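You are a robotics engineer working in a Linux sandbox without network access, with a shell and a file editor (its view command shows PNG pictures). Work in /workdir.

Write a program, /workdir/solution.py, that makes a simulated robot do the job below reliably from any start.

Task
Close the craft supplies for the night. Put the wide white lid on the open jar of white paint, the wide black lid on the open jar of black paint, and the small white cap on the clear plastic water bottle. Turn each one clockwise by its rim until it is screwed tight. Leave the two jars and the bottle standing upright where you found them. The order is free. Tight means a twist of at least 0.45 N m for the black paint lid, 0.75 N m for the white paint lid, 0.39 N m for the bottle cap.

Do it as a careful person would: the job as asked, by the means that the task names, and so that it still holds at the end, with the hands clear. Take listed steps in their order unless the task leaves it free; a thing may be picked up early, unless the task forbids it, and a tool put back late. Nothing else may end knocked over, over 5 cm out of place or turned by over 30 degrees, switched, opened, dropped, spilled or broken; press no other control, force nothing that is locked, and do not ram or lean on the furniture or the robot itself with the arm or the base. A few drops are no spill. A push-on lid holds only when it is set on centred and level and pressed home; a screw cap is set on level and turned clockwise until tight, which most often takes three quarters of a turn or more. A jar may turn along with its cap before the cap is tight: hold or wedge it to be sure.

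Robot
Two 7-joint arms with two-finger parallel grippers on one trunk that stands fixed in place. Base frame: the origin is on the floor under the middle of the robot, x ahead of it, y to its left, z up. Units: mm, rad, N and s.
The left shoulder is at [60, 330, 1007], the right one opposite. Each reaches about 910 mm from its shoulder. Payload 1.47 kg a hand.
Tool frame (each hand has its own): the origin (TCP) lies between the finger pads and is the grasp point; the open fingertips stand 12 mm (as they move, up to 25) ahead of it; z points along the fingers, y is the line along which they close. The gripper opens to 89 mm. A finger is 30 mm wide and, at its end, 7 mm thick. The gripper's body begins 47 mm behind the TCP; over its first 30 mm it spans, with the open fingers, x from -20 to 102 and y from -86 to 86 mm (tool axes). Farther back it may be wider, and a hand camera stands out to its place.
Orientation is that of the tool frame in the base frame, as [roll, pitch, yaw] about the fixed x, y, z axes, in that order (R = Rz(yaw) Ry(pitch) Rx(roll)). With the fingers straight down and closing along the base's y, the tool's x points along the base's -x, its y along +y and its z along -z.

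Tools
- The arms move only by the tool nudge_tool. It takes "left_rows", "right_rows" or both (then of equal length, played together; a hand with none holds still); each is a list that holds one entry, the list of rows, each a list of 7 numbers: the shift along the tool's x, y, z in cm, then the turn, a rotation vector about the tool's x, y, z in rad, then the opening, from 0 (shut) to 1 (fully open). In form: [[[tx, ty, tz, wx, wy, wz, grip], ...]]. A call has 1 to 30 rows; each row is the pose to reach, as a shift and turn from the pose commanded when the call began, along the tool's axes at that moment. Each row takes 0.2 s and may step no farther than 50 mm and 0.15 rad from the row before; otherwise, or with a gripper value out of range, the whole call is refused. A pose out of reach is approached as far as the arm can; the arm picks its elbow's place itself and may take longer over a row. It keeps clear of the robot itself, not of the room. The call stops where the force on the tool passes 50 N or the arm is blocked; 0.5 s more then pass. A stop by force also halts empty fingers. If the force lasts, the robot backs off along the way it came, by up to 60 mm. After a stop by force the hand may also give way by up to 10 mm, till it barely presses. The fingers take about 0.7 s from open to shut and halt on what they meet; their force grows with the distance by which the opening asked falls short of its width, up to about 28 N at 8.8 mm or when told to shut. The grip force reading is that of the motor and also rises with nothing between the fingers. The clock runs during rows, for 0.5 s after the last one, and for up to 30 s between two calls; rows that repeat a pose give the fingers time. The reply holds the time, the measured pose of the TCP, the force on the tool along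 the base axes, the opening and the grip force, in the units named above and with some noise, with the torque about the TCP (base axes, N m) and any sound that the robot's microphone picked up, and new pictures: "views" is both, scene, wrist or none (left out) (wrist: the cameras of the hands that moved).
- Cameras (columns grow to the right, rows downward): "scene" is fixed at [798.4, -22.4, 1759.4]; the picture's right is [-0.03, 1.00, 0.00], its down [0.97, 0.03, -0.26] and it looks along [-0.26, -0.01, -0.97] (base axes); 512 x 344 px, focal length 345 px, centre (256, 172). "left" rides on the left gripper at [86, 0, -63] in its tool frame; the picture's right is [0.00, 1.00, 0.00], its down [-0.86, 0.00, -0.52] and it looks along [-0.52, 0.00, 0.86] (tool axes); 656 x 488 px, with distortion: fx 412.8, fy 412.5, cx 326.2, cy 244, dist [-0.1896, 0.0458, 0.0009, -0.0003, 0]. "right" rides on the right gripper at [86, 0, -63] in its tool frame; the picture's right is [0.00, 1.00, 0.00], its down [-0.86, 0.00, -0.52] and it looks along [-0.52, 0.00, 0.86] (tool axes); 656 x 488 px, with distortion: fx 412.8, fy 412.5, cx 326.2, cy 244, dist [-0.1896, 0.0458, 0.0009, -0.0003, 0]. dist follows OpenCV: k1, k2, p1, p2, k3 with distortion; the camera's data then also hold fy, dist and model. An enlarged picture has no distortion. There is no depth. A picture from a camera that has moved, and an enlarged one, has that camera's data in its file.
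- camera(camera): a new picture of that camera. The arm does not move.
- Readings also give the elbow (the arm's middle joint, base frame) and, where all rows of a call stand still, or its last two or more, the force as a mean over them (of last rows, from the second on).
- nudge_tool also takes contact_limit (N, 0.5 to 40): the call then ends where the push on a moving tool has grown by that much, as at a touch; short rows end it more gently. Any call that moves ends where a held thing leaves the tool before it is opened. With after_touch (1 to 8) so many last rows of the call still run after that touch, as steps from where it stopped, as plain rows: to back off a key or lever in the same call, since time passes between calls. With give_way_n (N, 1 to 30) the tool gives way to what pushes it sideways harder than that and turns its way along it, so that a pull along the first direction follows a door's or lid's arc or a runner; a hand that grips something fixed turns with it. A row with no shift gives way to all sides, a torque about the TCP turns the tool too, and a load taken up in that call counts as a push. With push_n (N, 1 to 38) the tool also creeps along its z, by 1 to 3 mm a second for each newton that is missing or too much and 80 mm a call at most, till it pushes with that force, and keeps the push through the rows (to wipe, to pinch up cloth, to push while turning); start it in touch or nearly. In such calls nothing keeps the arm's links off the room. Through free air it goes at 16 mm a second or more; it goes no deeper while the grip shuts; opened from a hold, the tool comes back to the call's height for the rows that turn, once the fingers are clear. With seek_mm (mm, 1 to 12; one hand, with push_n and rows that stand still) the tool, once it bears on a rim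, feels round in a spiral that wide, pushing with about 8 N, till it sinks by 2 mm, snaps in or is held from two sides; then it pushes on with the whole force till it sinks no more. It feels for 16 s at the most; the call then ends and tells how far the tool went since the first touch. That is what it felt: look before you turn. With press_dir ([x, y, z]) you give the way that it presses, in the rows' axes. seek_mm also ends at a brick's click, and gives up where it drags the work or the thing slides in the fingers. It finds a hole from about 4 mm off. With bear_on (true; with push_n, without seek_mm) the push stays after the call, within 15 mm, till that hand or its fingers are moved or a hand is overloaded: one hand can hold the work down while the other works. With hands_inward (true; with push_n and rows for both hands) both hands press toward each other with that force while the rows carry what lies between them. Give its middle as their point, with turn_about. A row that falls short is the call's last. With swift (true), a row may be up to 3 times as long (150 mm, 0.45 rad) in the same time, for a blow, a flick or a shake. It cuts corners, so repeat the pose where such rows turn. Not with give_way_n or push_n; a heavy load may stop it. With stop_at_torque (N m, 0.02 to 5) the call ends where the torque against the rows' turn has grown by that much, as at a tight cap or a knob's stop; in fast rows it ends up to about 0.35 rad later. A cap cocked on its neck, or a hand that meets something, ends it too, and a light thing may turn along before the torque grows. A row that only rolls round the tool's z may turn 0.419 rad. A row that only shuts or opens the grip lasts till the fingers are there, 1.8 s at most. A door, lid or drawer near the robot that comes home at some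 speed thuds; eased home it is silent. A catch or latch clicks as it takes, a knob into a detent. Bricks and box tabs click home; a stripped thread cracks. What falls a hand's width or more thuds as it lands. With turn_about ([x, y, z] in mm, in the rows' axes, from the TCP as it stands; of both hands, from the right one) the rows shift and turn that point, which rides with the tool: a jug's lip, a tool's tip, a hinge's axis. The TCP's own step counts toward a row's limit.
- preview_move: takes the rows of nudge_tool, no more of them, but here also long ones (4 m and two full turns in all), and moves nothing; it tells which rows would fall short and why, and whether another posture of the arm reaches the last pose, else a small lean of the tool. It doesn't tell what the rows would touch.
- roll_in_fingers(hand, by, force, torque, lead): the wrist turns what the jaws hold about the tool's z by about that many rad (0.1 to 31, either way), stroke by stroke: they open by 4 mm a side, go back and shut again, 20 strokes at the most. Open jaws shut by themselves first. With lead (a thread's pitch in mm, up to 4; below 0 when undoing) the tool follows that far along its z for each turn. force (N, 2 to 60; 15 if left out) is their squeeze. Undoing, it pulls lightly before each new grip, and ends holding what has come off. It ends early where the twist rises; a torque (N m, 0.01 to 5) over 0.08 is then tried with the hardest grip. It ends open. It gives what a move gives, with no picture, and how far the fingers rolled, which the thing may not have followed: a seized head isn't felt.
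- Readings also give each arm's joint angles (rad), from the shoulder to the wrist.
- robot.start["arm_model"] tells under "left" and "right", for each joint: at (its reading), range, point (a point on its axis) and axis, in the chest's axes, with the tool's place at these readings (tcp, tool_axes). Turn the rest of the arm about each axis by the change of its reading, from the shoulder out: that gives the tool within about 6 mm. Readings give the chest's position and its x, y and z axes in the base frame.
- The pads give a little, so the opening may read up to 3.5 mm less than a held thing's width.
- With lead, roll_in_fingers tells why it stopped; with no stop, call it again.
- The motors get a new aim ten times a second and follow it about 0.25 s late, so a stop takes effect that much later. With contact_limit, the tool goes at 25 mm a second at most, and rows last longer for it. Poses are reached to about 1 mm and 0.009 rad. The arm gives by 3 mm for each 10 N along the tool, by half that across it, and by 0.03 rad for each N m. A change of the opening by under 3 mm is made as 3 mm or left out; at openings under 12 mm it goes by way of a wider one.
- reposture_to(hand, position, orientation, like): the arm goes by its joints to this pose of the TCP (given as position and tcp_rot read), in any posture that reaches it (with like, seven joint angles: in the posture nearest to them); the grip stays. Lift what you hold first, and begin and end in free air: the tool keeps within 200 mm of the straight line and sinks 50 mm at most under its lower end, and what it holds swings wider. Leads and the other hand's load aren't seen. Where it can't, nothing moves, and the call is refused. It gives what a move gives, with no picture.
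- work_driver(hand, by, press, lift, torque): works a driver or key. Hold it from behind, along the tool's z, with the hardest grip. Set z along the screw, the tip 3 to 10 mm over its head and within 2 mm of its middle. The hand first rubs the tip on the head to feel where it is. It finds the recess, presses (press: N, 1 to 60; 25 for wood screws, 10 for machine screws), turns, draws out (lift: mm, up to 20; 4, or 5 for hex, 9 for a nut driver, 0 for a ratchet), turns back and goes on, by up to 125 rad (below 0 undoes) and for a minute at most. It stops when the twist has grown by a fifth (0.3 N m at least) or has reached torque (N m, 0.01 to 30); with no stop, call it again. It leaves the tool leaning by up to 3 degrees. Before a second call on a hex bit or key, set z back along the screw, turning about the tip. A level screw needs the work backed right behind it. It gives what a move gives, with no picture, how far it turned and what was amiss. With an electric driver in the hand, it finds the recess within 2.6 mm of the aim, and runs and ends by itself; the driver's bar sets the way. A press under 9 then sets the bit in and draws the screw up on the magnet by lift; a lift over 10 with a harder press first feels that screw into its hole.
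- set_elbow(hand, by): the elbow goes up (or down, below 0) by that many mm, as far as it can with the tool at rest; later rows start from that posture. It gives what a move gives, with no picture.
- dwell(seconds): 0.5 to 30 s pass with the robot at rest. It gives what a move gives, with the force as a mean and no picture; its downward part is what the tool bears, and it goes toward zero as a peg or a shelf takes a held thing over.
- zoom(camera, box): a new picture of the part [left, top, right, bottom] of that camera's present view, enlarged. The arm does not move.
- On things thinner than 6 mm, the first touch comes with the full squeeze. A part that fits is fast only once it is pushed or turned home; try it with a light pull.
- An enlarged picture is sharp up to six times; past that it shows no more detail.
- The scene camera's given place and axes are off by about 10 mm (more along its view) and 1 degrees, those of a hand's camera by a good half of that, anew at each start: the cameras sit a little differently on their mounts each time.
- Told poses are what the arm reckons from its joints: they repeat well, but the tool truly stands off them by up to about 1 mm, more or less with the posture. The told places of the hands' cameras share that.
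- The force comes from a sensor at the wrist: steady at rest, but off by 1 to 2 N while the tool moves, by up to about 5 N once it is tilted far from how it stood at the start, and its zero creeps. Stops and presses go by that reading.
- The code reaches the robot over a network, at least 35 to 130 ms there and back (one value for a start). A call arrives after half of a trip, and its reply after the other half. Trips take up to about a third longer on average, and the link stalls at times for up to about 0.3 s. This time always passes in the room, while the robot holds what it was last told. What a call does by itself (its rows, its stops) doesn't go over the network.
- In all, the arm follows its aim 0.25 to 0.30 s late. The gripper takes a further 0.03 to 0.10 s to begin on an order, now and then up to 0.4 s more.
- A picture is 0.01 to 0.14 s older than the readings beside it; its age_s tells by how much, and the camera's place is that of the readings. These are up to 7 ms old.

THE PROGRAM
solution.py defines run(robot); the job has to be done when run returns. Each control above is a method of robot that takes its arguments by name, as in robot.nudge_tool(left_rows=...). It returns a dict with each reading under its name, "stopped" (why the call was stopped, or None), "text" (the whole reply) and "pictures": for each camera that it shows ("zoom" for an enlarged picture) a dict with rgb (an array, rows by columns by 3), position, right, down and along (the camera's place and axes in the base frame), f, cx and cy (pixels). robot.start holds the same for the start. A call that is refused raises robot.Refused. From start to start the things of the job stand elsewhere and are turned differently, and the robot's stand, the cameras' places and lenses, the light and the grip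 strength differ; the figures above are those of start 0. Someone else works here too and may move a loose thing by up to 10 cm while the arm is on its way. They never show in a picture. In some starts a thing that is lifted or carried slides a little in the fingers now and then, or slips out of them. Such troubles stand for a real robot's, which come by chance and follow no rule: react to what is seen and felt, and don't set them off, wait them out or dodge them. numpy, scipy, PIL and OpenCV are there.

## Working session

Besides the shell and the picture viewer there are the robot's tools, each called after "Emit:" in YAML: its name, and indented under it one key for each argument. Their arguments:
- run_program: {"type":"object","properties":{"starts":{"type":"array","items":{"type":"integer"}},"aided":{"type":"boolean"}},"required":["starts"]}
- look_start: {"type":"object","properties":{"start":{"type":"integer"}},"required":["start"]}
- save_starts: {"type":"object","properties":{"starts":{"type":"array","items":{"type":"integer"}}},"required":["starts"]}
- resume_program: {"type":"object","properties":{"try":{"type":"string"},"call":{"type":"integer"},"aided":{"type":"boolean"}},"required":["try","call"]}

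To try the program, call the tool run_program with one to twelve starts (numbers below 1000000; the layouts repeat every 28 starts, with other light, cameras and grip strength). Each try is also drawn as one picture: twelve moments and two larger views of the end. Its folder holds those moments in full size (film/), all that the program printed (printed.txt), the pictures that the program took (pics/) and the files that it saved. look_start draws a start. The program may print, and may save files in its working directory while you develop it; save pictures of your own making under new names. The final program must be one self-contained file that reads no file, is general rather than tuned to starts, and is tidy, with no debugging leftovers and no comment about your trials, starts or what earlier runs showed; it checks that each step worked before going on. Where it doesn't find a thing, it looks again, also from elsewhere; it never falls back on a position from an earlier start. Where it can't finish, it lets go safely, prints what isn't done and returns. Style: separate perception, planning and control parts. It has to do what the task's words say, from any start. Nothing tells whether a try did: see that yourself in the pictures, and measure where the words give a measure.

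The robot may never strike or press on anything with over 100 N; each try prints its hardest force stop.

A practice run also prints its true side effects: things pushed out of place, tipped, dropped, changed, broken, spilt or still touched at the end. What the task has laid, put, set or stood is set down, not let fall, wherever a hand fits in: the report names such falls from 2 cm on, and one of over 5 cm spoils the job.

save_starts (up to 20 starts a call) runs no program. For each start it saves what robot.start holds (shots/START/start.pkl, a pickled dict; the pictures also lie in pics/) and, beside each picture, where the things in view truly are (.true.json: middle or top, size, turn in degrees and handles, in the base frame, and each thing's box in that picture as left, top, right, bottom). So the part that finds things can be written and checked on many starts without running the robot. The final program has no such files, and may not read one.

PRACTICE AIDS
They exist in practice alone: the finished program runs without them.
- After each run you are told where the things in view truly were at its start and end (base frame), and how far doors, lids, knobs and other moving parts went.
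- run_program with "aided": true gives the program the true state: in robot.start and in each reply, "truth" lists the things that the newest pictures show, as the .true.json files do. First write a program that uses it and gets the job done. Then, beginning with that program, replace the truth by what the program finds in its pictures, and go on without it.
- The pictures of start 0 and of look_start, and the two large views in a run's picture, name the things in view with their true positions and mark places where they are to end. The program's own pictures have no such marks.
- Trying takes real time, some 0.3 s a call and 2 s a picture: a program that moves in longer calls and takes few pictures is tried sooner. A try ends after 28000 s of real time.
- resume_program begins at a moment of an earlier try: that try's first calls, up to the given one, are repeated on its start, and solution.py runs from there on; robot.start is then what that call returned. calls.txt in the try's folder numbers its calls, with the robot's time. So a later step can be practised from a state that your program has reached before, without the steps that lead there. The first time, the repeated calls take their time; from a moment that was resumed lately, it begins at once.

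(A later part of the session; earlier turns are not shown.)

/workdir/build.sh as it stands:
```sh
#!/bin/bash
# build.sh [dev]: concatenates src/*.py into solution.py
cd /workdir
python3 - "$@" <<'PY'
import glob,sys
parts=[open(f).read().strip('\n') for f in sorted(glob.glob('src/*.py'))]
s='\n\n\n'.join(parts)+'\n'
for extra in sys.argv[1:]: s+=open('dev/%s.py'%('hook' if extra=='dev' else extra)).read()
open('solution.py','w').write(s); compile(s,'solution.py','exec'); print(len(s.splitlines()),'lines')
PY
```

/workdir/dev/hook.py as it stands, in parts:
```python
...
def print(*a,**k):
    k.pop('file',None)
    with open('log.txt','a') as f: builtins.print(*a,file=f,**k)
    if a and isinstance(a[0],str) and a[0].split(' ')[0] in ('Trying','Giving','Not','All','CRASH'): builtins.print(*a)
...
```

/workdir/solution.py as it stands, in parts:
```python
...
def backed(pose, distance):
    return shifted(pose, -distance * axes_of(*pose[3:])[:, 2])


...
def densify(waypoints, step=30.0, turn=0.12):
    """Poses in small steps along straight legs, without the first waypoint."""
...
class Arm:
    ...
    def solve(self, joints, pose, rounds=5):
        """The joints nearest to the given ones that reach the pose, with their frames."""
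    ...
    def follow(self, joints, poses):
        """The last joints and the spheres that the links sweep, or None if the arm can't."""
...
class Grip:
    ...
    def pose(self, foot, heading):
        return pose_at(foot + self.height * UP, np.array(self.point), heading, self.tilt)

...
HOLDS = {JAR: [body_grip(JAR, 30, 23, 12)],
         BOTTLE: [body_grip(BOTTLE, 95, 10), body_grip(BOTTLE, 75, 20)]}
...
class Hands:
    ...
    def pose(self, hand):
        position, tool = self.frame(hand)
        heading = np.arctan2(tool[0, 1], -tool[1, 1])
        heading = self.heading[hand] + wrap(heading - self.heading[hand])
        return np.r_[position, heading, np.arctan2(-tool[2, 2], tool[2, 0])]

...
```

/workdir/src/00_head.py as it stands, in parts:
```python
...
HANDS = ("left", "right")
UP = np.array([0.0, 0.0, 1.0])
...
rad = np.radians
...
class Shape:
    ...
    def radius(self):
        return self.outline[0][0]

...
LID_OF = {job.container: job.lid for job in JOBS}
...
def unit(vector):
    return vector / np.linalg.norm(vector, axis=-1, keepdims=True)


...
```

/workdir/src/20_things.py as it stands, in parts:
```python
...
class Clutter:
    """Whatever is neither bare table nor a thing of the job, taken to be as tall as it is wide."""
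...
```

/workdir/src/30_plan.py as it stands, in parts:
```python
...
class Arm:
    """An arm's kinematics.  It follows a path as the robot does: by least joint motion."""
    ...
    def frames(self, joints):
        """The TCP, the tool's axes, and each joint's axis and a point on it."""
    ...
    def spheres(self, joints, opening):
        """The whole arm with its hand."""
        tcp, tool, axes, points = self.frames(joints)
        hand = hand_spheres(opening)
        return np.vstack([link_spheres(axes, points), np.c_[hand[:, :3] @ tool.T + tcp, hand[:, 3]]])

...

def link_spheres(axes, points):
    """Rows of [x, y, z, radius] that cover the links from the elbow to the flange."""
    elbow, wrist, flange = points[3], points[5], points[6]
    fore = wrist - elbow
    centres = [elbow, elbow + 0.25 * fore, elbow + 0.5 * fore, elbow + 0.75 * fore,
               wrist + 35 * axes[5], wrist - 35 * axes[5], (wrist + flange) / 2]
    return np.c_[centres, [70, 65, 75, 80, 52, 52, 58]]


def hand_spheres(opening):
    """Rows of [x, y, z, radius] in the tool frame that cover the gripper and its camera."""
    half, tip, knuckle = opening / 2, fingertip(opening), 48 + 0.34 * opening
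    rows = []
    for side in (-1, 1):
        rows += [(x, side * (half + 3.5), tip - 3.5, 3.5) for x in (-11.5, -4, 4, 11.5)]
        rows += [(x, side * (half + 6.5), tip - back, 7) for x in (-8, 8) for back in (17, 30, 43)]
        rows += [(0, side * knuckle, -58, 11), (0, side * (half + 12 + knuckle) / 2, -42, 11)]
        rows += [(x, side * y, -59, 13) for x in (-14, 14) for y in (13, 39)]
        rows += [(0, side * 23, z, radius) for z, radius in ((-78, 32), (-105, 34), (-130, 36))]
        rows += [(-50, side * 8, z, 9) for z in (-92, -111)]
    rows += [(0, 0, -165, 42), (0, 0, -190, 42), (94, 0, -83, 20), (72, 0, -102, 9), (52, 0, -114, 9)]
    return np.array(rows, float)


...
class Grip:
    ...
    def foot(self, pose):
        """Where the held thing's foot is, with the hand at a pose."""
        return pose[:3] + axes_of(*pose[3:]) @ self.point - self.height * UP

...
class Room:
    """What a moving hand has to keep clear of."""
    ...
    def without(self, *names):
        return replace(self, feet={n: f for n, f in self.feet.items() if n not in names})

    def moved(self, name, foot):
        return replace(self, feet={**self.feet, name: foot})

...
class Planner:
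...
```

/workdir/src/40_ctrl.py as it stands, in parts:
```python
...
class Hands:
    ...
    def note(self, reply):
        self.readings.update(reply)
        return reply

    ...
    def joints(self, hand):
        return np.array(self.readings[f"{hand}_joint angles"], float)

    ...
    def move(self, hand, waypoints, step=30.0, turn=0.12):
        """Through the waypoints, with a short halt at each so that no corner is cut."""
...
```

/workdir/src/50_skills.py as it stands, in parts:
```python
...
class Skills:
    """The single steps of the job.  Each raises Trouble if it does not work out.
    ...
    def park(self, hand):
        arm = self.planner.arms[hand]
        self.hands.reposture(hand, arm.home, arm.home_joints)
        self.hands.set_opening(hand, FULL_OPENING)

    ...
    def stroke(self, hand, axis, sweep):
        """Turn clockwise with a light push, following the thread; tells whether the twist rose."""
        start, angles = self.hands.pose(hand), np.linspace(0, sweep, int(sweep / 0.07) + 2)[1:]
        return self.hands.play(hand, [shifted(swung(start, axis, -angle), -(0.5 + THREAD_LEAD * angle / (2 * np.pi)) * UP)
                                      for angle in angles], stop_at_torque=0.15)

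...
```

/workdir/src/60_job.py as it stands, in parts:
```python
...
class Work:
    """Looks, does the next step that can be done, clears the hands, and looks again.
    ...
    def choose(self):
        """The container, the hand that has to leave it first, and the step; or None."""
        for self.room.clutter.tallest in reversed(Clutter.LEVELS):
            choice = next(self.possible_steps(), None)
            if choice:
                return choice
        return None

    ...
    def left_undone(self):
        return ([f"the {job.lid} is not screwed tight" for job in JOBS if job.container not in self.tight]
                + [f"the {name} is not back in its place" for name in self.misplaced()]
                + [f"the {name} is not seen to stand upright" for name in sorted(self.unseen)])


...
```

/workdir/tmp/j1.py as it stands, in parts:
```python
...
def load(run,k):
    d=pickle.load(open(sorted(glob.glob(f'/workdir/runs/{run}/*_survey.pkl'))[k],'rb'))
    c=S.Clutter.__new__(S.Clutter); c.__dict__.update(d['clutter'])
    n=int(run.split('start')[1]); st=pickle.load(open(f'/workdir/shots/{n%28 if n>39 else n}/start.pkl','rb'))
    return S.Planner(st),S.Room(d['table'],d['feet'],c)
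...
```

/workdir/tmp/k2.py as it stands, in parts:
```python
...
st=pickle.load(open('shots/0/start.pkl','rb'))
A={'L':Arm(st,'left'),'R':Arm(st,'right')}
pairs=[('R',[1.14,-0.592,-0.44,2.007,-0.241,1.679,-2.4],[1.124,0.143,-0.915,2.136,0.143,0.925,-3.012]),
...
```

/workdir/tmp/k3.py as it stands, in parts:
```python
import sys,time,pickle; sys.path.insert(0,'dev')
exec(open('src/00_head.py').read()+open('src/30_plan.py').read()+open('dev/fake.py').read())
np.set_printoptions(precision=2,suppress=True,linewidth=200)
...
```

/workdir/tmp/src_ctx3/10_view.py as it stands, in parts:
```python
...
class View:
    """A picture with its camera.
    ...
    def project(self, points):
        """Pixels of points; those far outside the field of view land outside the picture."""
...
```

Emit:
resume_program:
  try: "019_start18"
  call: 216

```text
start 18: the program ran to its end; ended at 375 s after 4 calls; force stops 0; side effects: water bottle is still touched; picture: runs/022_start18/film.png
truly, at the start (base frame, mm): white paint jar middle [476.0, 193.0, 793.0], turned -141.0 degrees; black paint jar middle [508.0, -269.0, 793.0], turned 97.0 degrees; water bottle middle [602.0, -81.0, 854.0], turned -180.0 degrees; black paint lid middle [580.0, -170.0, 766.0], turned -90.0 degrees
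truly, at the end (base frame, mm): white paint jar middle [483.0, 193.0, 793.0], turned -136.0 degrees; black paint jar middle [508.0, -269.0, 793.0], turned 96.0 degrees; water bottle middle [602.0, -82.0, 854.0], turned 180.0 degrees; bottle cap middle [720.0, -130.0, 768.0], turned -90.0 degrees; black paint lid middle [508.0, -269.0, 823.0], turned 28.0 degrees; high digit cube middle [795.0, -195.0, 774.0], turned -73.0 degrees; wood offcut middle [769.0, 91.0, 764.0], turned -105.0 degrees; white paint lid middle [483.0, 193.0, 823.0], turned 54.0 degrees; month bar middle [869.0, -118.0, 765.0], turned 87.0 degrees; wood offcut middle [795.0, 143.0, 764.0], turned -50.0 degrees; low digit cube middle [922.0, -119.0, 782.0], turned -104.0 degrees; month bar middle [938.0, -141.0, 782.0], turned -107.0 degrees; block calendar middle [969.0, -151.0, 782.0], turned -104.0 degrees; loaded glue stick middle [884.0, -312.0, 776.0], slid to 0.0 (shut 0.0, open 126.0); blank plaque middle [785.0, 280.0, 766.0], turned -86.0 degrees; house sign middle [1003.0, -146.0, 764.0], turned -102.0 degrees
truly, parts that move: loaded glue stick slides from 0 (shut) to 126 (open) mm: 0 at the start, 0 to 0 on the way, 0 at the end; glue gun trigger turns from 0 (shut) to 17 (open) degrees: -0 at the start, -0 to -0 on the way, -0 at the end
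CRASH Traceback (most recent call last):
  File "solution.py", line 1684, in run
    try: _run(Spy(robot))
         ~~~~^^^^^^^^^^^^
  File "solution.py", line 1694, in _run
    H.move('right',[np.array(p,float)]); shot('right')
    ~~~~~~^^^^^^^^^^^^^^^^^^^^^^^^^^^^^
  File "solution.py", line 1166, in move
    raise Trouble(f"the {hand} hand fell short of its aim")
<run_path>.Trouble: the right hand fell short of its aim
```

```bash
cd /workdir && cat > dev/x2.py <<'EOF'

def _run(robot):
    S=Skills(robot); H=S.hands; out=[]
    for h in HANDS: S.park(h)
    def shot(cam,**k):
        r=H.note(robot.zoom(camera='scene',**k) if k else robot.camera(camera=cam)); out.append((list(r['pictures'].values())[0],H.joints('left'),H.joints('right')))
    def mv(h,*ps):
        try: H.move(h,[np.array(p,float) for p in ps])
        except Trouble as e: builtins.print(e)
    mv('right',[560,-330,1100,rad(45),rad(10)],[640,-260,1120,rad(90),rad(-20)])
    mv('left',[600,60,1077,-0.96,0.17],[620,60,1040,-0.96,0.17])
    shot('scene',box=[200,0,512,210]); shot('right')
    mv('left',[700,130,1040,-0.5,0.9]); shot('scene',box=[200,0,512,210]); shot('right')
    mv('left',[800,250,1100,0.0,0.3]); shot('scene',box=[200,0,512,210]); shot('right')
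    pickle.dump((robot.start,out),open('arm.pkl','wb'))
EOF
./build.sh dev x2; cat > tmp/j2.py <<'EOF'
import pickle,glob,sys,numpy as np,cv2
sys.path.insert(0,'/workdir'); import solution as S
st,out=pickle.load(open(sorted(glob.glob('/workdir/runs/*/arm.pkl'))[-1],'rb')); a=S.Arm(st,'left'); ims=[]
for p,ql,qr in out:
    v=S.View(p); im=np.ascontiguousarray(p['rgb']).astype(np.uint8).copy(); f=a.frames(ql)
    for k,(x,y,z,r) in enumerate(S.link_spheres(*f[2:])):
        c=np.array([x,y,z]); d=S.unit(c-v.position); u=S.unit(np.cross(d,[0.1,0.2,1])); w=np.cross(d,u); t=np.linspace(0,6.3,40)[:,None]
        cv2.polylines(im,[v.project(c+r*(np.cos(t)*u+np.sin(t)*w)).astype(np.int32)],True,(255,0,0),1)
    for i,col in ((3,(0,160,0)),(4,(0,0,255)),(5,(255,160,0))):
        o=f[3][3 if i==3 else 5]; e=o+(100 if i!=4 else -200)*f[2][i]; q=v.project(np.array([o,e])).astype(int); cv2.arrowedLine(im,tuple(q[0]),tuple(q[1]),col,2)
    ims.append(cv2.resize(im,(640,450)))
cv2.imwrite('/workdir/tmp/m.png',np.vstack([np.hstack(ims[i:i+2]) for i in range(0,len(ims),2)])[...,::-1])
EOF
```

```text
1701 lines
```

Emit:
run_program:
  starts: [18]
  aided: true

```text
start 18: the program ran to its end; ended at 26 s after 14 calls; force stops 0; side effects: none; picture: runs/023_start18/film.png
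truly, at the start (base frame, mm): white paint jar middle [476.0, 193.0, 793.0], turned -141.0 degrees; black paint jar middle [508.0, -269.0, 793.0], turned 97.0 degrees; water bottle middle [602.0, -81.0, 854.0], turned -180.0 degrees; black paint lid middle [580.0, -170.0, 766.0], turned -90.0 degrees
truly, at the end (base frame, mm): white paint jar middle [476.0, 193.0, 793.0], turned -141.0 degrees; black paint jar middle [508.0, -269.0, 793.0], turned 97.0 degrees; water bottle middle [602.0, -81.0, 854.0], turned -180.0 degrees; blank plaque middle [785.0, 280.0, 766.0], turned -86.0 degrees; wood offcut middle [795.0, 143.0, 764.0], turned -50.0 degrees; foam brush middle [916.0, 295.0, 766.0], turned 82.0 degrees; black paint lid middle [580.0, -170.0, 766.0], turned -90.0 degrees; wood offcut middle [769.0, 91.0, 764.0], turned -105.0 degrees; foam brush middle [965.0, 305.0, 766.0], turned 96.0 degrees; bottle cap middle [720.0, -130.0, 768.0], turned -90.0 degrees; high digit cube middle [795.0, -195.0, 774.0], turned -73.0 degrees; white paint lid middle [580.0, 170.0, 766.0], turned -90.0 degrees; rough plaque middle [780.0, 480.0, 766.0], turned -95.0 degrees; sanding block middle [905.0, 500.0, 775.0], turned -82.0 degrees; plastic scraper middle [1055.0, 185.0, 762.0], turned -6.0 degrees; paint dish middle [1060.0, 320.0, 775.0], turned -90.0 degrees
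truly, parts that move: loaded glue stick slides from 0 (shut) to 126 (open) mm: 0 at the start, 0 to 0 on the way, 0 at the end; glue gun trigger turns from 0 (shut) to 17 (open) degrees: -0 at the start, -0 to -0 on the way, -0 at the end
```

```bash
cd /workdir && ./build.sh && python3 tmp/j2.py
```

```text
1586 lines
```

View /workdir/tmp/m.png

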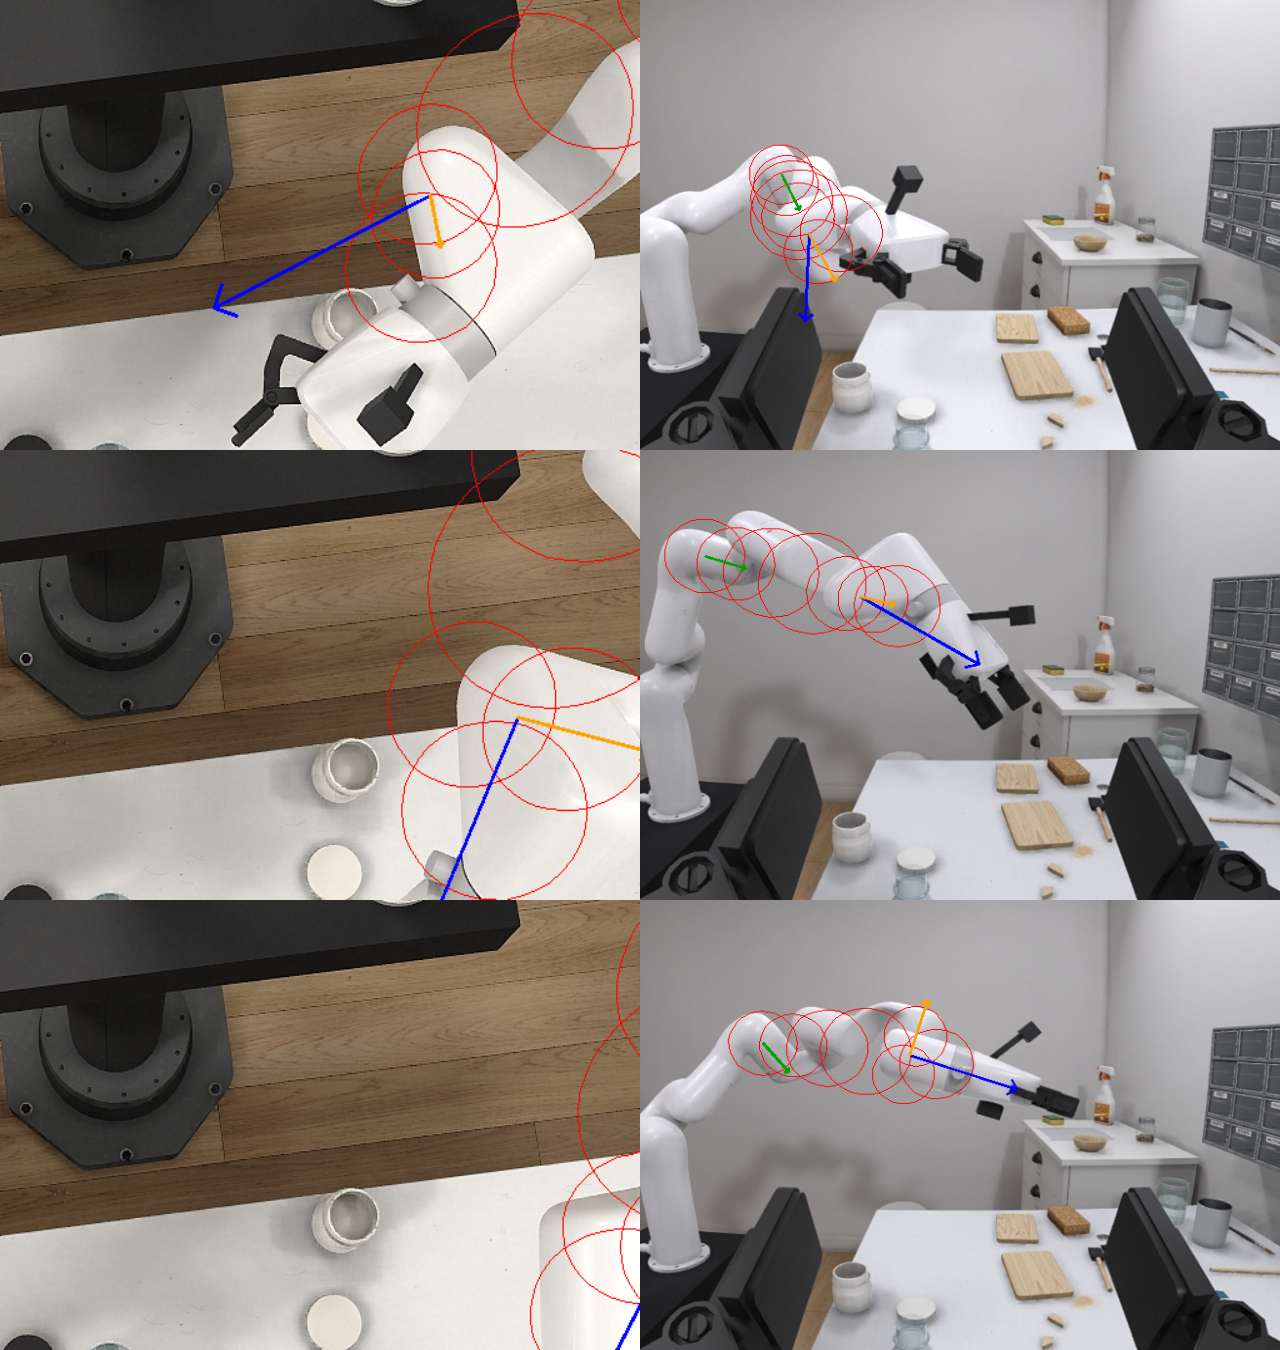

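```bash
cd /workdir && python3 - <<'EOF'
f='src/30_plan.py'; s=open(f).read()
i=s.index('def link_spheres('); j=s.index('def hand_spheres(')
s=s[:i]+'''# Spheres that cover the links: the joint that they ride on, their shift along the forearm and along
# that joint's axis, and their radius.
LINK_SPHERES = np.array([(5, 0, -22, 50), (5, 0, 15, 48), (5, 0, 60, 48), (5, 50, 64, 42), (5, 100, 48, 46),
                         (5, 145, 18, 50), (5, 195, 0, 54), (5, 245, 0, 54), (5, 295, 0, 54), (5, 345, 0, 60),
                         (3, 0, -30, 62), (3, 0, 35, 62)])


def link_spheres(axes, points):
    """Rows of [x, y, z, radius] that cover the links from the shoulder to the flange."""
    joints, along, across, radii = LINK_SPHERES.T
    shoulder, elbow, wrist, flange = points[[1, 3, 5, 6]]
    motor = flange + axes[6] * ((wrist - flange) @ axes[6])
    return np.vstack([np.c_[points[joints] + along[:, None] * axes[4] + across[:, None] * axes[joints], radii],
                      np.r_[motor, 46], np.r_[motor + 0.3 * (motor - flange), 48], np.r_[(motor + wrist) / 2, 54],
                      np.c_[np.linspace(shoulder, elbow, 5)[1:4], [72] * 3]])


'''+s[j:]
open(f,'w').write(s)
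f='tmp/j2.py'; s=open(f).read()
s=s.replace("for p,ql,qr in out:\n    v=S.View(p); im=np.ascontiguousarray(p['rgb']).astype(np.uint8).copy();","for p,ql,qr in [out[i] for i in (0,1,3,5)]:\n    K=1 if p.get('dist') is None else 2; v=S.View(p); v.centre=(v.centre+.5)*K-.5; v.focal=v.focal*K; im=cv2.resize(np.ascontiguousarray(p['rgb']).astype(np.uint8),None,fx=K,fy=K,interpolation=cv2.INTER_CUBIC);")
s=s.replace("enumerate(S.link_spheres(*f[2:]))","enumerate([r for r in a.spheres(ql,88) if r[3]>35])").replace("ims.append(cv2.resize(im,(640,450)))","ims.append(cv2.resize(im if K==1 else im[60:650,0:840],(640,450)))")
open(f,'w').write(s)
EOF
./build.sh && python3 tmp/j2.py
```

```text
1594 lines
```

View /workdir/tmp/m.png

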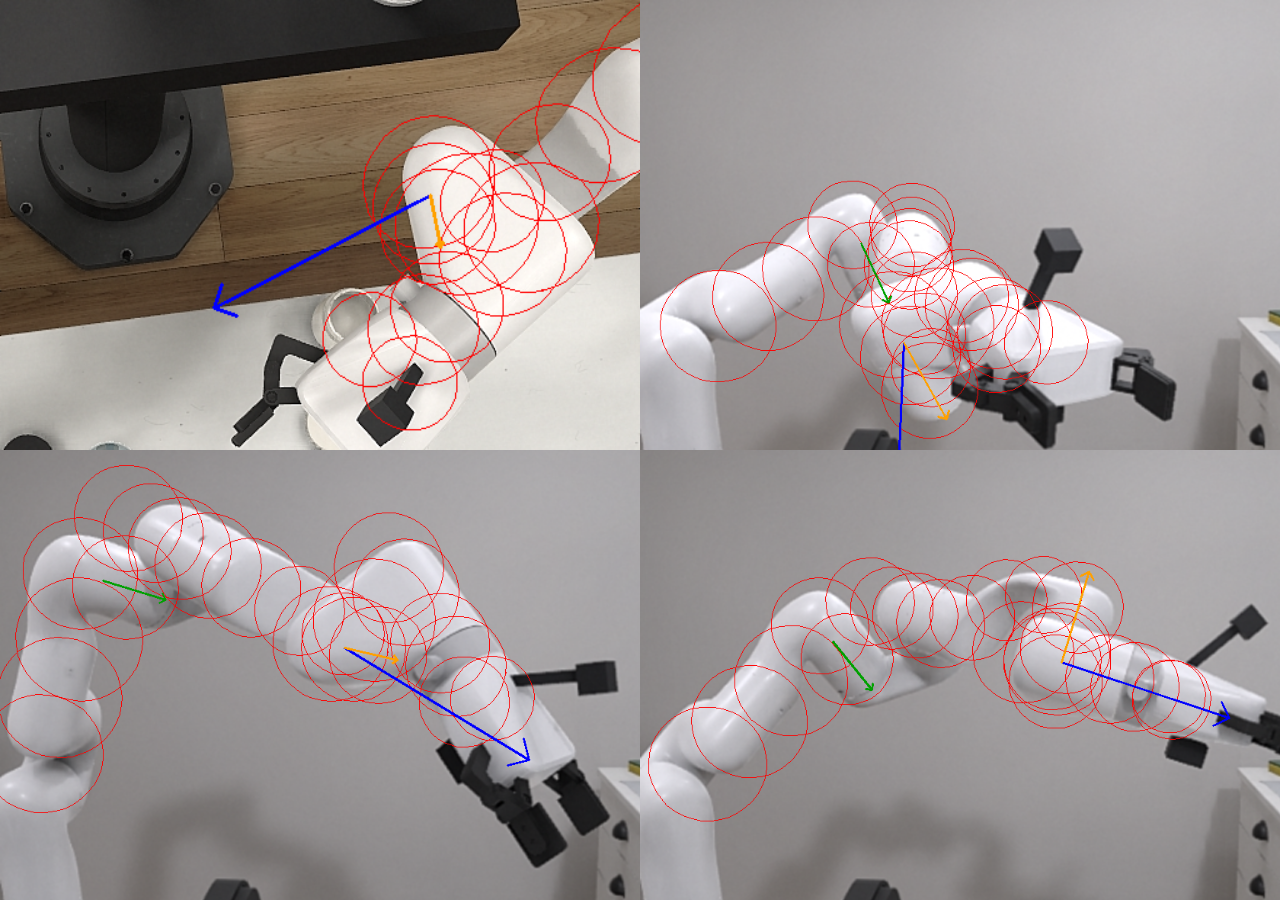

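```bash
cd /workdir && python3 - <<'EOF'
def sub(f,a,b,n=1):
    s=open(f).read(); assert s.count(a)>=1,(f,a); open(f,'w').write(s.replace(a,b) if n==0 else s.replace(a,b,n))
f='src/30_plan.py'
sub(f,'''(5, 145, 18, 50), (5, 195, 0, 54), (5, 245, 0, 54), (5, 295, 0, 54), (5, 345, 0, 60),
                         (3, 0, -30, 62), (3, 0, 35, 62)])''','''(5, 145, 18, 50), (5, 200, 0, 54), (5, 255, 0, 54), (5, 310, 0, 58),
                         (3, 0, -25, 60), (3, 0, 60, 62), (3, -70, 75, 52)])''')
sub(f,'motor + 0.3 * (motor - flange), 48]','motor + 0.25 * (motor - flange), 48]')
sub(f,'[72] * 3]])','[66] * 3]])')
sub(f,'''        """The whole arm with its hand."""
        tcp, tool, axes, points = self.frames(joints)
        hand = hand_spheres(opening)
        return np.vstack([link_spheres(axes, points), np.c_[hand[:, :3] @ tool.T + tcp, hand[:, 3]]])''','''        """The whole arm with its column and its hand."""
        tcp, tool, axes, points = self.frames(joints)
        hand = hand_spheres(opening)
        column = [np.r_[self.shoulder - depth * UP, 90.0] for depth in (0, 70, 140, 210)]
        return np.vstack([*column, link_spheres(axes, points), np.c_[hand[:, :3] @ tool.T + tcp, hand[:, 3]]])''')
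EOF
./build.sh; cat > tmp/dry.py <<'EOF'
import pickle,glob,sys,time,re,numpy as np
sys.path.insert(0,'/workdir'); import solution as S
from multiprocessing import Pool
class R:
    Refused=KeyError
def dry(n):
    f=sorted(glob.glob(f'/workdir/runs/01[569]_start{n}/01_survey.pkl'))[-1]; d=pickle.load(open(f,'rb'))
    c=S.Clutter.__new__(S.Clutter); c.__dict__.update(d['clutter']); r=R(); r.start=pickle.load(open(f'/workdir/shots/{n}/start.pkl','rb'))
    W=S.Work(r); W.room=S.Room(d['table'],d['feet'],c); out=[]; D=np.degrees
    for _ in range(14):
        t=time.time(); ch=W.choose(); t=time.time()-t
        if not ch: break
        name,_,step=ch; p=step.args[-1]; tag=(' T%d'%c.tallest if c.tallest<50 else '')+(' %.0fs'%t if t>5 else '')
        if isinstance(p,S.Closing):
            W.tight.add(name); W.skills.closed.add(name); W.room=W.room.without(S.LID_OF[name]); out.append('%s:%s%.0f/%.0f'%(name[:3],p.hold.hand[0],D(p.hold.heading),D(p.stroke[0]-p.stroke[1]))+tag)
        else:
            W.places.setdefault(name,W.room.feet[name]); g=p.pick.grip; e=g.foot(p.way[-1]); W.turns[name]+=p.way[-1][3]-p.pick.heading; W.room=W.room.moved(name,np.r_[e[:2],W.room.table]); L=e[2]-W.room.table
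            out.append('>%s%.0f'%(p.pick.hand[0],D(g.tilt))+(' L%.0f'%L if L>13 else '')+tag)
    return '%2d '%n+' | '.join(out)+('  UNDONE %s'%W.left_undone() if W.left_undone() else '')
if __name__=='__main__':
    for l in Pool(2).imap(dry,[int(a) for a in sys.argv[1:]] or range(28)): print(l,flush=True)
EOF
ls runs/01[569]_start3/01_survey.pkl 2>/dev/null || { mkdir -p runs/015_start3; cp runs/014_start3/01_survey.pkl runs/015_start3/; }
python3 - <<'EOF'
import sys,pickle,numpy as np
sys.path.insert(0,'/workdir'); import solution as S
P=S.Planner(pickle.load(open('/workdir/shots/21/start.pkl','rb')))
A=P.arms['left'].spheres(np.array([0.726, 0.813, 0.887, 1.957, -1.895, 1.538, 2.4]),88); B=P.arms['right'].spheres(P.arms['right'].home_joints,88)
g=S.cdist(A[:,:3],B[:,:3])-A[:,3:]-B[:,3]; i,j=np.unravel_index(g.argmin(),g.shape); print(g.min(),A[i],B[j])
EOF
OMP_NUM_THREADS=1 timeout 560 python3 tmp/dry.py
```

```text
1595 lines
18.48770216103 [  81.02614712 -176.99679294  935.27921184   46.        ] [  59.834 -330.012  937.2     90.   ]
 0 whi:r55/35 14s | >r70 26s | bla:l-70/35 6s | >r70 | >l10 L40 23s | bot:l-70/55 | >l20 L40 10s
 1 bla:l-40/55 8s | whi:r55/35 | >l10 | bot:l-70/35 | >l10
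 2 bla:l-115/35 13s | >l90 15s | whi:l-25/35 7s | >l90 | >l10 L40 12s | bot:l-70/35 | >l10 L40 6s
 3 >l70 105s | bla:l-10/35 18s | >l70 6s | whi:r70/35 | >l10 10s | bot:l-70/55 | >l10
 4 bot:l-70/80 61s | >l90 T32 90s | bla:l-55/55 T32 58s | >l90  UNDONE ['the white lid is not screwed tight']
 5 bla:l-115/35 | whi:r70/35 | >r10 12s | bot:l-10/80 | >r10 8s
```

```bash
cd /workdir && cat > tmp/j3.py <<'EOF'
import pickle,glob,sys,numpy as np
sys.path.insert(0,'/workdir'); import solution as S
from solution import rad,UP
P=S.Planner(pickle.load(open('/workdir/shots/0/start.pkl','rb')))
def raise_elbow(a,q,pose):
    for _ in range(60):
        tcp,tool,axes,pts=a.frames(q); J=np.hstack([np.cross(axes,(tcp-pts)/300),axes]); n=np.linalg.svd(J.T)[2][-1]
        g=np.cross(axes[:3],pts[3]-pts[:3])[:,2]@n[:3]
        f=a.solve(q+0.08*np.sign(g)*n,pose)
        if f is None or f[2][3][2]<pts[3][2]+0.3 or min((f[0]-a.limits[:,0]).min(),(a.limits[:,1]-f[0]).min())<0.15: break
        q=f[0]
    return q
for shape in (S.JAR,S.BOTTLE):
  g=S.HOLDS[shape][0]
  for h in S.HANDS:
    a=P.arms[h]
    for x,y in ((420,0),(540,0),(500,-200),(500,150)):
        out=[]
        for hd in (-10,-40,-70,-100,-115):
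            goal=g.pose(np.r_[x,y*a.side,760],rad(hd)*a.side); so=S.backed(goal,90); top=np.r_[so[:2],1077,so[3:]]
            r=a.follow(a.home_joints,S.densify([a.home,top])); res=[]
            for up in (0,1):
                if r is None: res.append(' -- '); continue
                q=raise_elbow(a,r[0],top) if up else r[0]; r2=a.follow(q,S.densify([top,so,goal]))
                res.append('%3.0f/%4.0f%s'%((r2[1][:,2]-r2[1][:,3]).min()-760,a.frames(r2[0])[3][3][2],'+' if r2[0][5]>0 else '-') if r2 else ' xx ')
            out.append('%9s %9s'%tuple(res))
        print('J' if shape==S.JAR else 'B',h[0],x,'%4d'%y,' | '.join(out))
EOF
python3 tmp/j3.py
```

```text
J l 420    0  39/1059-  85/1266+ |       --        --  |  47/ 998-  85/1269+ |  66/1095+  85/1236+ |  66/1108+  85/1192+
J l 540    0  35/1058-  85/1242+ |       xx   10/1166- |  53/1023-  85/1234+ |  65/1096+       xx  |  62/1080+       xx 
J l 500 -200  42/1009-  85/1149+ |  15/1094-  10/1113- |       xx        xx  |       --        --  |  85/1095+  85/1125+
J l 500  150       xx        xx  |       xx        xx  |  52/1060+  85/1257+ |  58/1088+  85/1206+ |  60/1076+  85/1185+
J r 420    0 -100/1059- -157/1266+ |       --        --  |  32/ 998- -158/1269+ | -50/1095+ -144/1236+ | -71/1108+ -121/1192+
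J r 540    0 -119/1058- -147/1242+ |       xx  -306/1166- |   6/1023- -145/1233+ | -67/1096+       xx  | -64/1080+       xx 
J r 500 -200 -67/1009- -84/1149+ | -218/1094- -257/1113- |       xx        xx  |       --        --  | -63/1095+ -99/1125+
J r 500  150       xx        xx  |       xx        xx  | -28/1061+ -155/1257+ | -62/1088+ -133/1206+ | -54/1076+ -122/1185+
B l 420    0  51/ 996-  94/1277+ |       --        --  |  58/ 951-  94/1281+ |  65/1040+  94/1229+ |  65/1058+  94/1215+
B l 540    0  43/1011-  13/1116- |       xx        xx  |  51/ 974-  94/1247+ |  65/1046+       xx  |  63/1045+       xx 
B l 500 -200  53/ 957+  94/1180+ |  17/1088-  12/1118- |       xx        xx  |  69/1027+       xx  |       xx        xx 
B l 500  150       --        --  |       --        --  |  55/1008+  94/1266+ |  59/1043+  94/1217+ |  60/1040+  94/1183+
B r 420    0 -11/ 996- -143/1277+ |       --        --  |  90/ 951- -144/1281+ |  13/1040+ -113/1229+ | -10/1059+ -117/1215+
B r 540    0 -52/1011- -236/1116- |       xx        xx  |  62/ 974- -131/1247+ |  -3/1047+       xx  | -12/1045+       xx 
B r 500 -200  13/ 958+ -87/1180+ | -208/1088- -262/1118- |       xx        xx  |  21/1027+       xx  |       xx        xx 
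B r 500  150       --        --  |       --        --  |  35/1008+ -140/1266+ |  -3/1043+ -119/1217+ |  -5/1040+ -101/1183+
```

```bash
cd /workdir && python3 - <<'EOF'
def sub(f,a,b,n=1):
    s=open(f).read(); assert s.count(a)>=1,(f,a); open(f,'w').write(s.replace(a,b) if n==0 else s.replace(a,b,n))
f='src/30_plan.py'
sub(f,"    motor = flange + axes[6]","    forearm = axes[4] * np.sign(axes[4] @ (elbow - wrist))\n    motor = flange + axes[6]")
sub(f,"along[:, None] * axes[4]","along[:, None] * forearm")
s=open('dev/x2.py').read()
i=s.index("    mv('right',[560"); j=s.index("    pickle.dump")
s=s[:i]+'''    mv('left',[560,330,1100,-rad(45),rad(10)],[640,260,1120,-rad(90),rad(-20)])
    mv('right',[600,-60,1077,0.96,0.17],[620,-60,1040,0.96,0.17])
    shot('scene',box=[0,0,312,210]); shot('left')
    mv('right',[700,-130,1040,0.5,0.9]); shot('left')
    mv('right',[800,-250,1100,0.0,0.3]); shot('left')
'''+s[j:]
open('dev/x2.py','w').write(s)
s=open('tmp/j2.py').read().replace("Arm(st,'left')","Arm(st,'right')").replace("for p,ql,qr in [out[i] for i in (0,1,3,5)]","for p,qr,ql in out").replace("im[60:650,0:840]","im[60:650,-840:]")
open('tmp/j2r.py','w').write(s)
EOF
./build.sh dev x2
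```

```text
1711 lines
```

Emit:
run_program:
  starts: [18]

```text
start 18: the program ran to its end; ended at 25 s after 12 calls; force stops 0; side effects: none; picture: runs/024_start18/film.png
truly, at the start (base frame, mm): white paint jar middle [476.0, 193.0, 793.0], turned -141.0 degrees; black paint jar middle [508.0, -269.0, 793.0], turned 97.0 degrees; water bottle middle [602.0, -81.0, 854.0], turned -180.0 degrees; black paint lid middle [580.0, -170.0, 766.0], turned -90.0 degrees
truly, at the end (base frame, mm): white paint jar middle [476.0, 193.0, 793.0], turned -141.0 degrees; black paint jar middle [508.0, -269.0, 793.0], turned 97.0 degrees; water bottle middle [602.0, -81.0, 854.0], turned -180.0 degrees; high digit cube middle [795.0, -195.0, 774.0], turned -73.0 degrees; loaded glue stick middle [884.0, -312.0, 776.0], slid to 0.0 (shut 0.0, open 126.0); feed carriage middle [898.0, -359.0, 784.0], slid to -0.0 (shut 0.0, open 5.0); bottle cap middle [720.0, -130.0, 768.0], turned -90.0 degrees; month bar middle [938.0, -141.0, 782.0], turned -107.0 degrees; low digit cube middle [922.0, -119.0, 782.0], turned -104.0 degrees; white paint lid middle [580.0, 170.0, 766.0], turned -90.0 degrees; month bar middle [869.0, -118.0, 765.0], turned 87.0 degrees; glue gun middle [863.0, -439.0, 776.0], turned -67.0 degrees; month bar middle [938.0, -142.0, 773.0], turned -105.0 degrees; block calendar middle [969.0, -151.0, 782.0], turned -104.0 degrees; glue gun trigger middle [865.0, -428.0, 776.0], turned to -0.0 degrees (shut 0.0, open 17.0); blank plaque middle [785.0, 280.0, 766.0], turned -86.0 degrees
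truly, parts that move: loaded glue stick slides from 0 (shut) to 126 (open) mm: 0 at the start, 0 to 0 on the way, 0 at the end; glue gun trigger turns from 0 (shut) to 17 (open) degrees: -0 at the start, -0 to -0 on the way, -0 at the end; feed carriage slides from 0 (shut) to 5 (open) mm: -0 at the start, -0 to -0 on the way, -0 at the end
```

```bash
cd /workdir && ./build.sh && python3 tmp/j2r.py && python3 tmp/j3.py | grep ' r '
```

```text
1596 lines
J r 420    0   8/1059-  85/1266+ |       --        --  |  79/ 998-  85/1269+ |  85/1095+  85/1236+ |  85/1108+  85/1192+
J r 540    0   5/1058-  85/1242+ |       xx   10/1166- |  84/1023-  85/1233+ |  85/1096+       xx  |  85/1080+       xx 
J r 500 -200  11/1009-  85/1149+ |  -6/1094-  -4/1113- |       xx        xx  |       --        --  |  85/1095+  85/1125+
J r 500  150       xx        xx  |       xx        xx  |  83/1061+  85/1257+ |  85/1088+  85/1206+ |  85/1076+  85/1185+
B r 420    0  17/ 996-  94/1277+ |       --        --  |  92/ 951-  94/1281+ |  94/1040+  94/1229+ |  94/1059+  94/1215+
B r 540    0  10/1011-  -2/1116- |       xx        xx  |  85/ 974-  94/1247+ |  94/1047+       xx  |  94/1045+       xx 
B r 500 -200  19/ 958+  94/1180+ |  -4/1088-   1/1118- |       xx        xx  |  94/1027+       xx  |       xx        xx 
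B r 500  150       --        --  |       --        --  |  89/1008+  94/1266+ |  93/1043+  94/1217+ |  93/1040+  94/1183+
```

View /workdir/tmp/m.png

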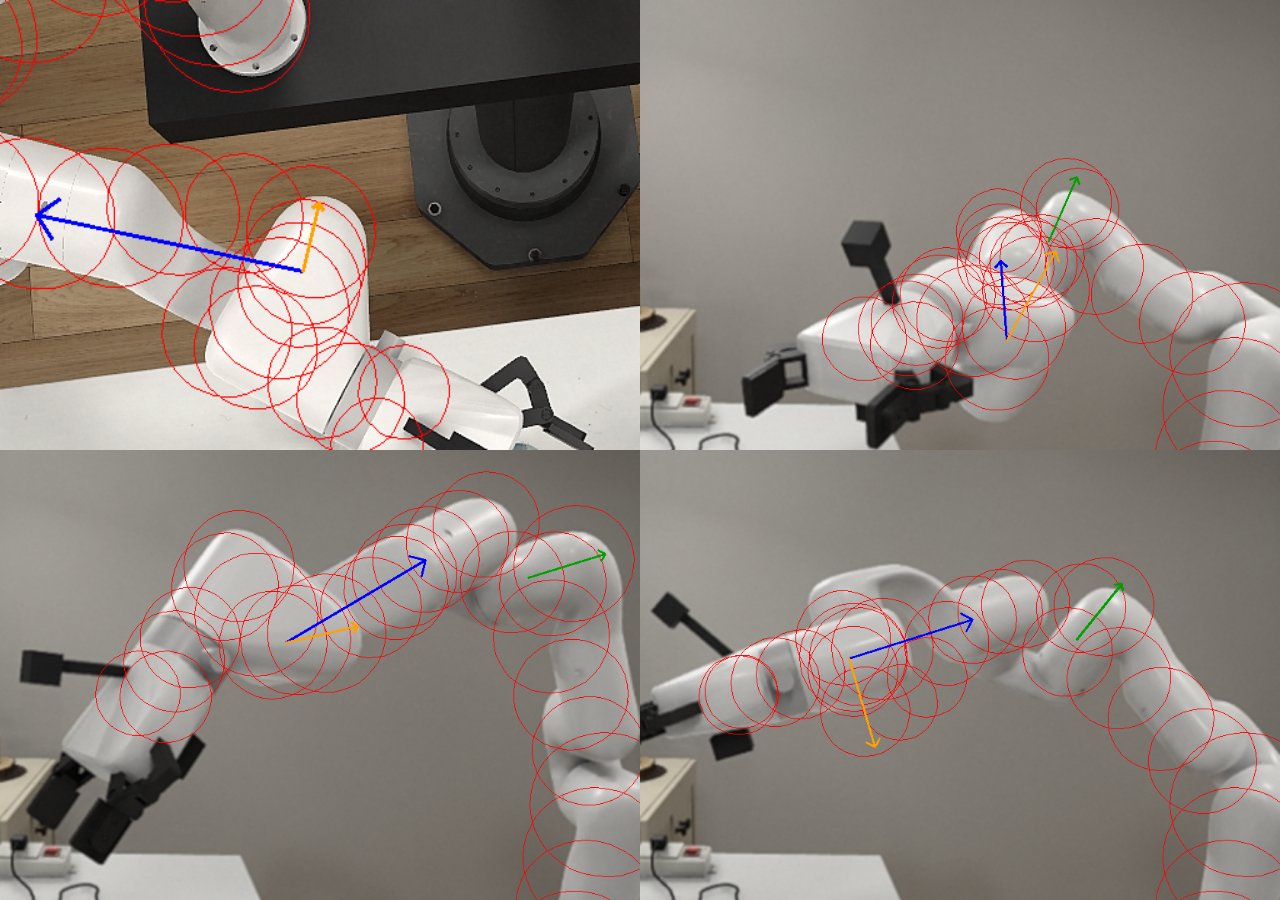

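```bash
cd /workdir && python3 - <<'EOF'
f='src/30_plan.py'; s=open(f).read()
i=s.index('def link_spheres('); j=s.index('def hand_spheres(')
s=s[:i]+'''def link_spheres(axes, points):
    """Rows of [x, y, z, radius] that cover the links from the shoulder to the flange."""
    joints, along, across, radii = LINK_SPHERES.T
    shoulder, elbow, wrist, flange = points[[1, 3, 5, 6]]
    axes = axes * np.sign(axes[4] @ (elbow - wrist))  # the arms are mirror images
    motor = flange + axes[6] * ((wrist - flange) @ axes[6])
    centres = [*(points[joints] + along[:, None] * axes[4] + across[:, None] * axes[joints]),
               motor, motor + 0.25 * (motor - flange), (motor + wrist) / 2,
               *(shoulder + part * (elbow - shoulder) for part in (0.25, 0.5, 0.75))]
    return np.c_[centres, [*radii, 46, 48, 54, 66, 66, 66]]


'''+s[j:]
open(f,'w').write(s)
EOF
./build.sh; OMP_NUM_THREADS=1 timeout 570 python3 tmp/dry.py
```

```text
1597 lines
 0 whi:r70/35 | >r70 | bla:l-70/35 | >r70 | >l10 L40 15s | bot:l-70/55 | >l20 L40 6s
 1 bla:l-40/35 | whi:r115/35 | >l10 | bot:l-70/35 | >l10
 2 bla:l-70/35 | >l90 | whi:l-100/35 | >l90 | >l10 L40 9s | bot:l-70/35 | >l10 L40 5s
 3 bla:r85/35 | whi:r70/35 | bot:l-85/35
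 4 >r90 8s | bla:l-55/35 | >r90 | >r50 8s | whi:r130/35 | >r50 | bot:l-70/80
 5 bla:l-100/35 | whi:r70/35 | >r10 | bot:l-10/80 | >r10
 6 bla:l-70/35 | >r70 | whi:r55/35 | >r70 | bot:l-70/80
 7 bla:l-40/35 | whi:r25/35 | bot:r10/35 17s
 8 bla:r85/35 | whi:r70/35 | >l10 | bot:l-70/55 | >l10
 9 bla:r115/35 | whi:r25/35 | >r10 | bot:l-70/80 | >l10
10 bla:l-85/35 | whi:l-70/35 | >r10 | bot:l-70/80 | >r10
11 whi:l-85/35 | >r50 | bla:l-70/35 | >r90 | bot:l-70/80
12 whi:r40/35 | >r90 | bla:l-85/35 | >r90 | >r10 | bot:l-70/80 | >r10
13 bla:l-70/35 | >l70 | whi:r70/35 | >l70 | >l10 | bot:l-70/80 | >l10
14 whi:r40/35 | >r90 | bla:l-70/35 | >r90 | bot:l-85/80
15 bla:l-70/35 | whi:r70/35 | bot:l-70/55
16 bla:l-85/35 | >l90 | whi:l-100/35 | >l90 | >l10 | bot:l-70/80 | >l10
17 >r90 | bla:l-85/35 | >r90 | >r90 5s | whi:r130/35 | >r90 | bot:l-70/80
18 bla:l-40/35 | whi:r55/35 | bot:l-100/80
19 bla:l-70/35 | whi:r10/55 | bot:l-70/80
20 bla:l-70/35 | whi:r70/35 | bot:l-70/35
21 bla:r70/35 | whi:r85/35 | >l10 | bot:l-70/55 | >l10
22 >l90 | bla:l-70/35 | >l90 | >l90 | whi:r70/35 | >l90 | >r10 L24 12s | bot:l-85/80 | >r10
23 >l70 | bla:l-85/35 | >l70 | >l90 | whi:r70/35 | >l90 | >r10 | bot:l-70/80 | >r10
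24 bla:l-70/35 | whi:l-100/55 | >l10 | bot:l-70/35 | >l10
25 >l90 | bla:l-70/35 | >l90 | >l90 | whi:r100/35 | >l90 | bot:l-70/55
26 whi:r70/35 | >r90 | bla:r85/35 | >r90 | bot:l-70/55
27 bla:l-55/35 | >l90 | whi:r70/35 | >l90 | >l20 | bot:l-100/35 | >l20
```

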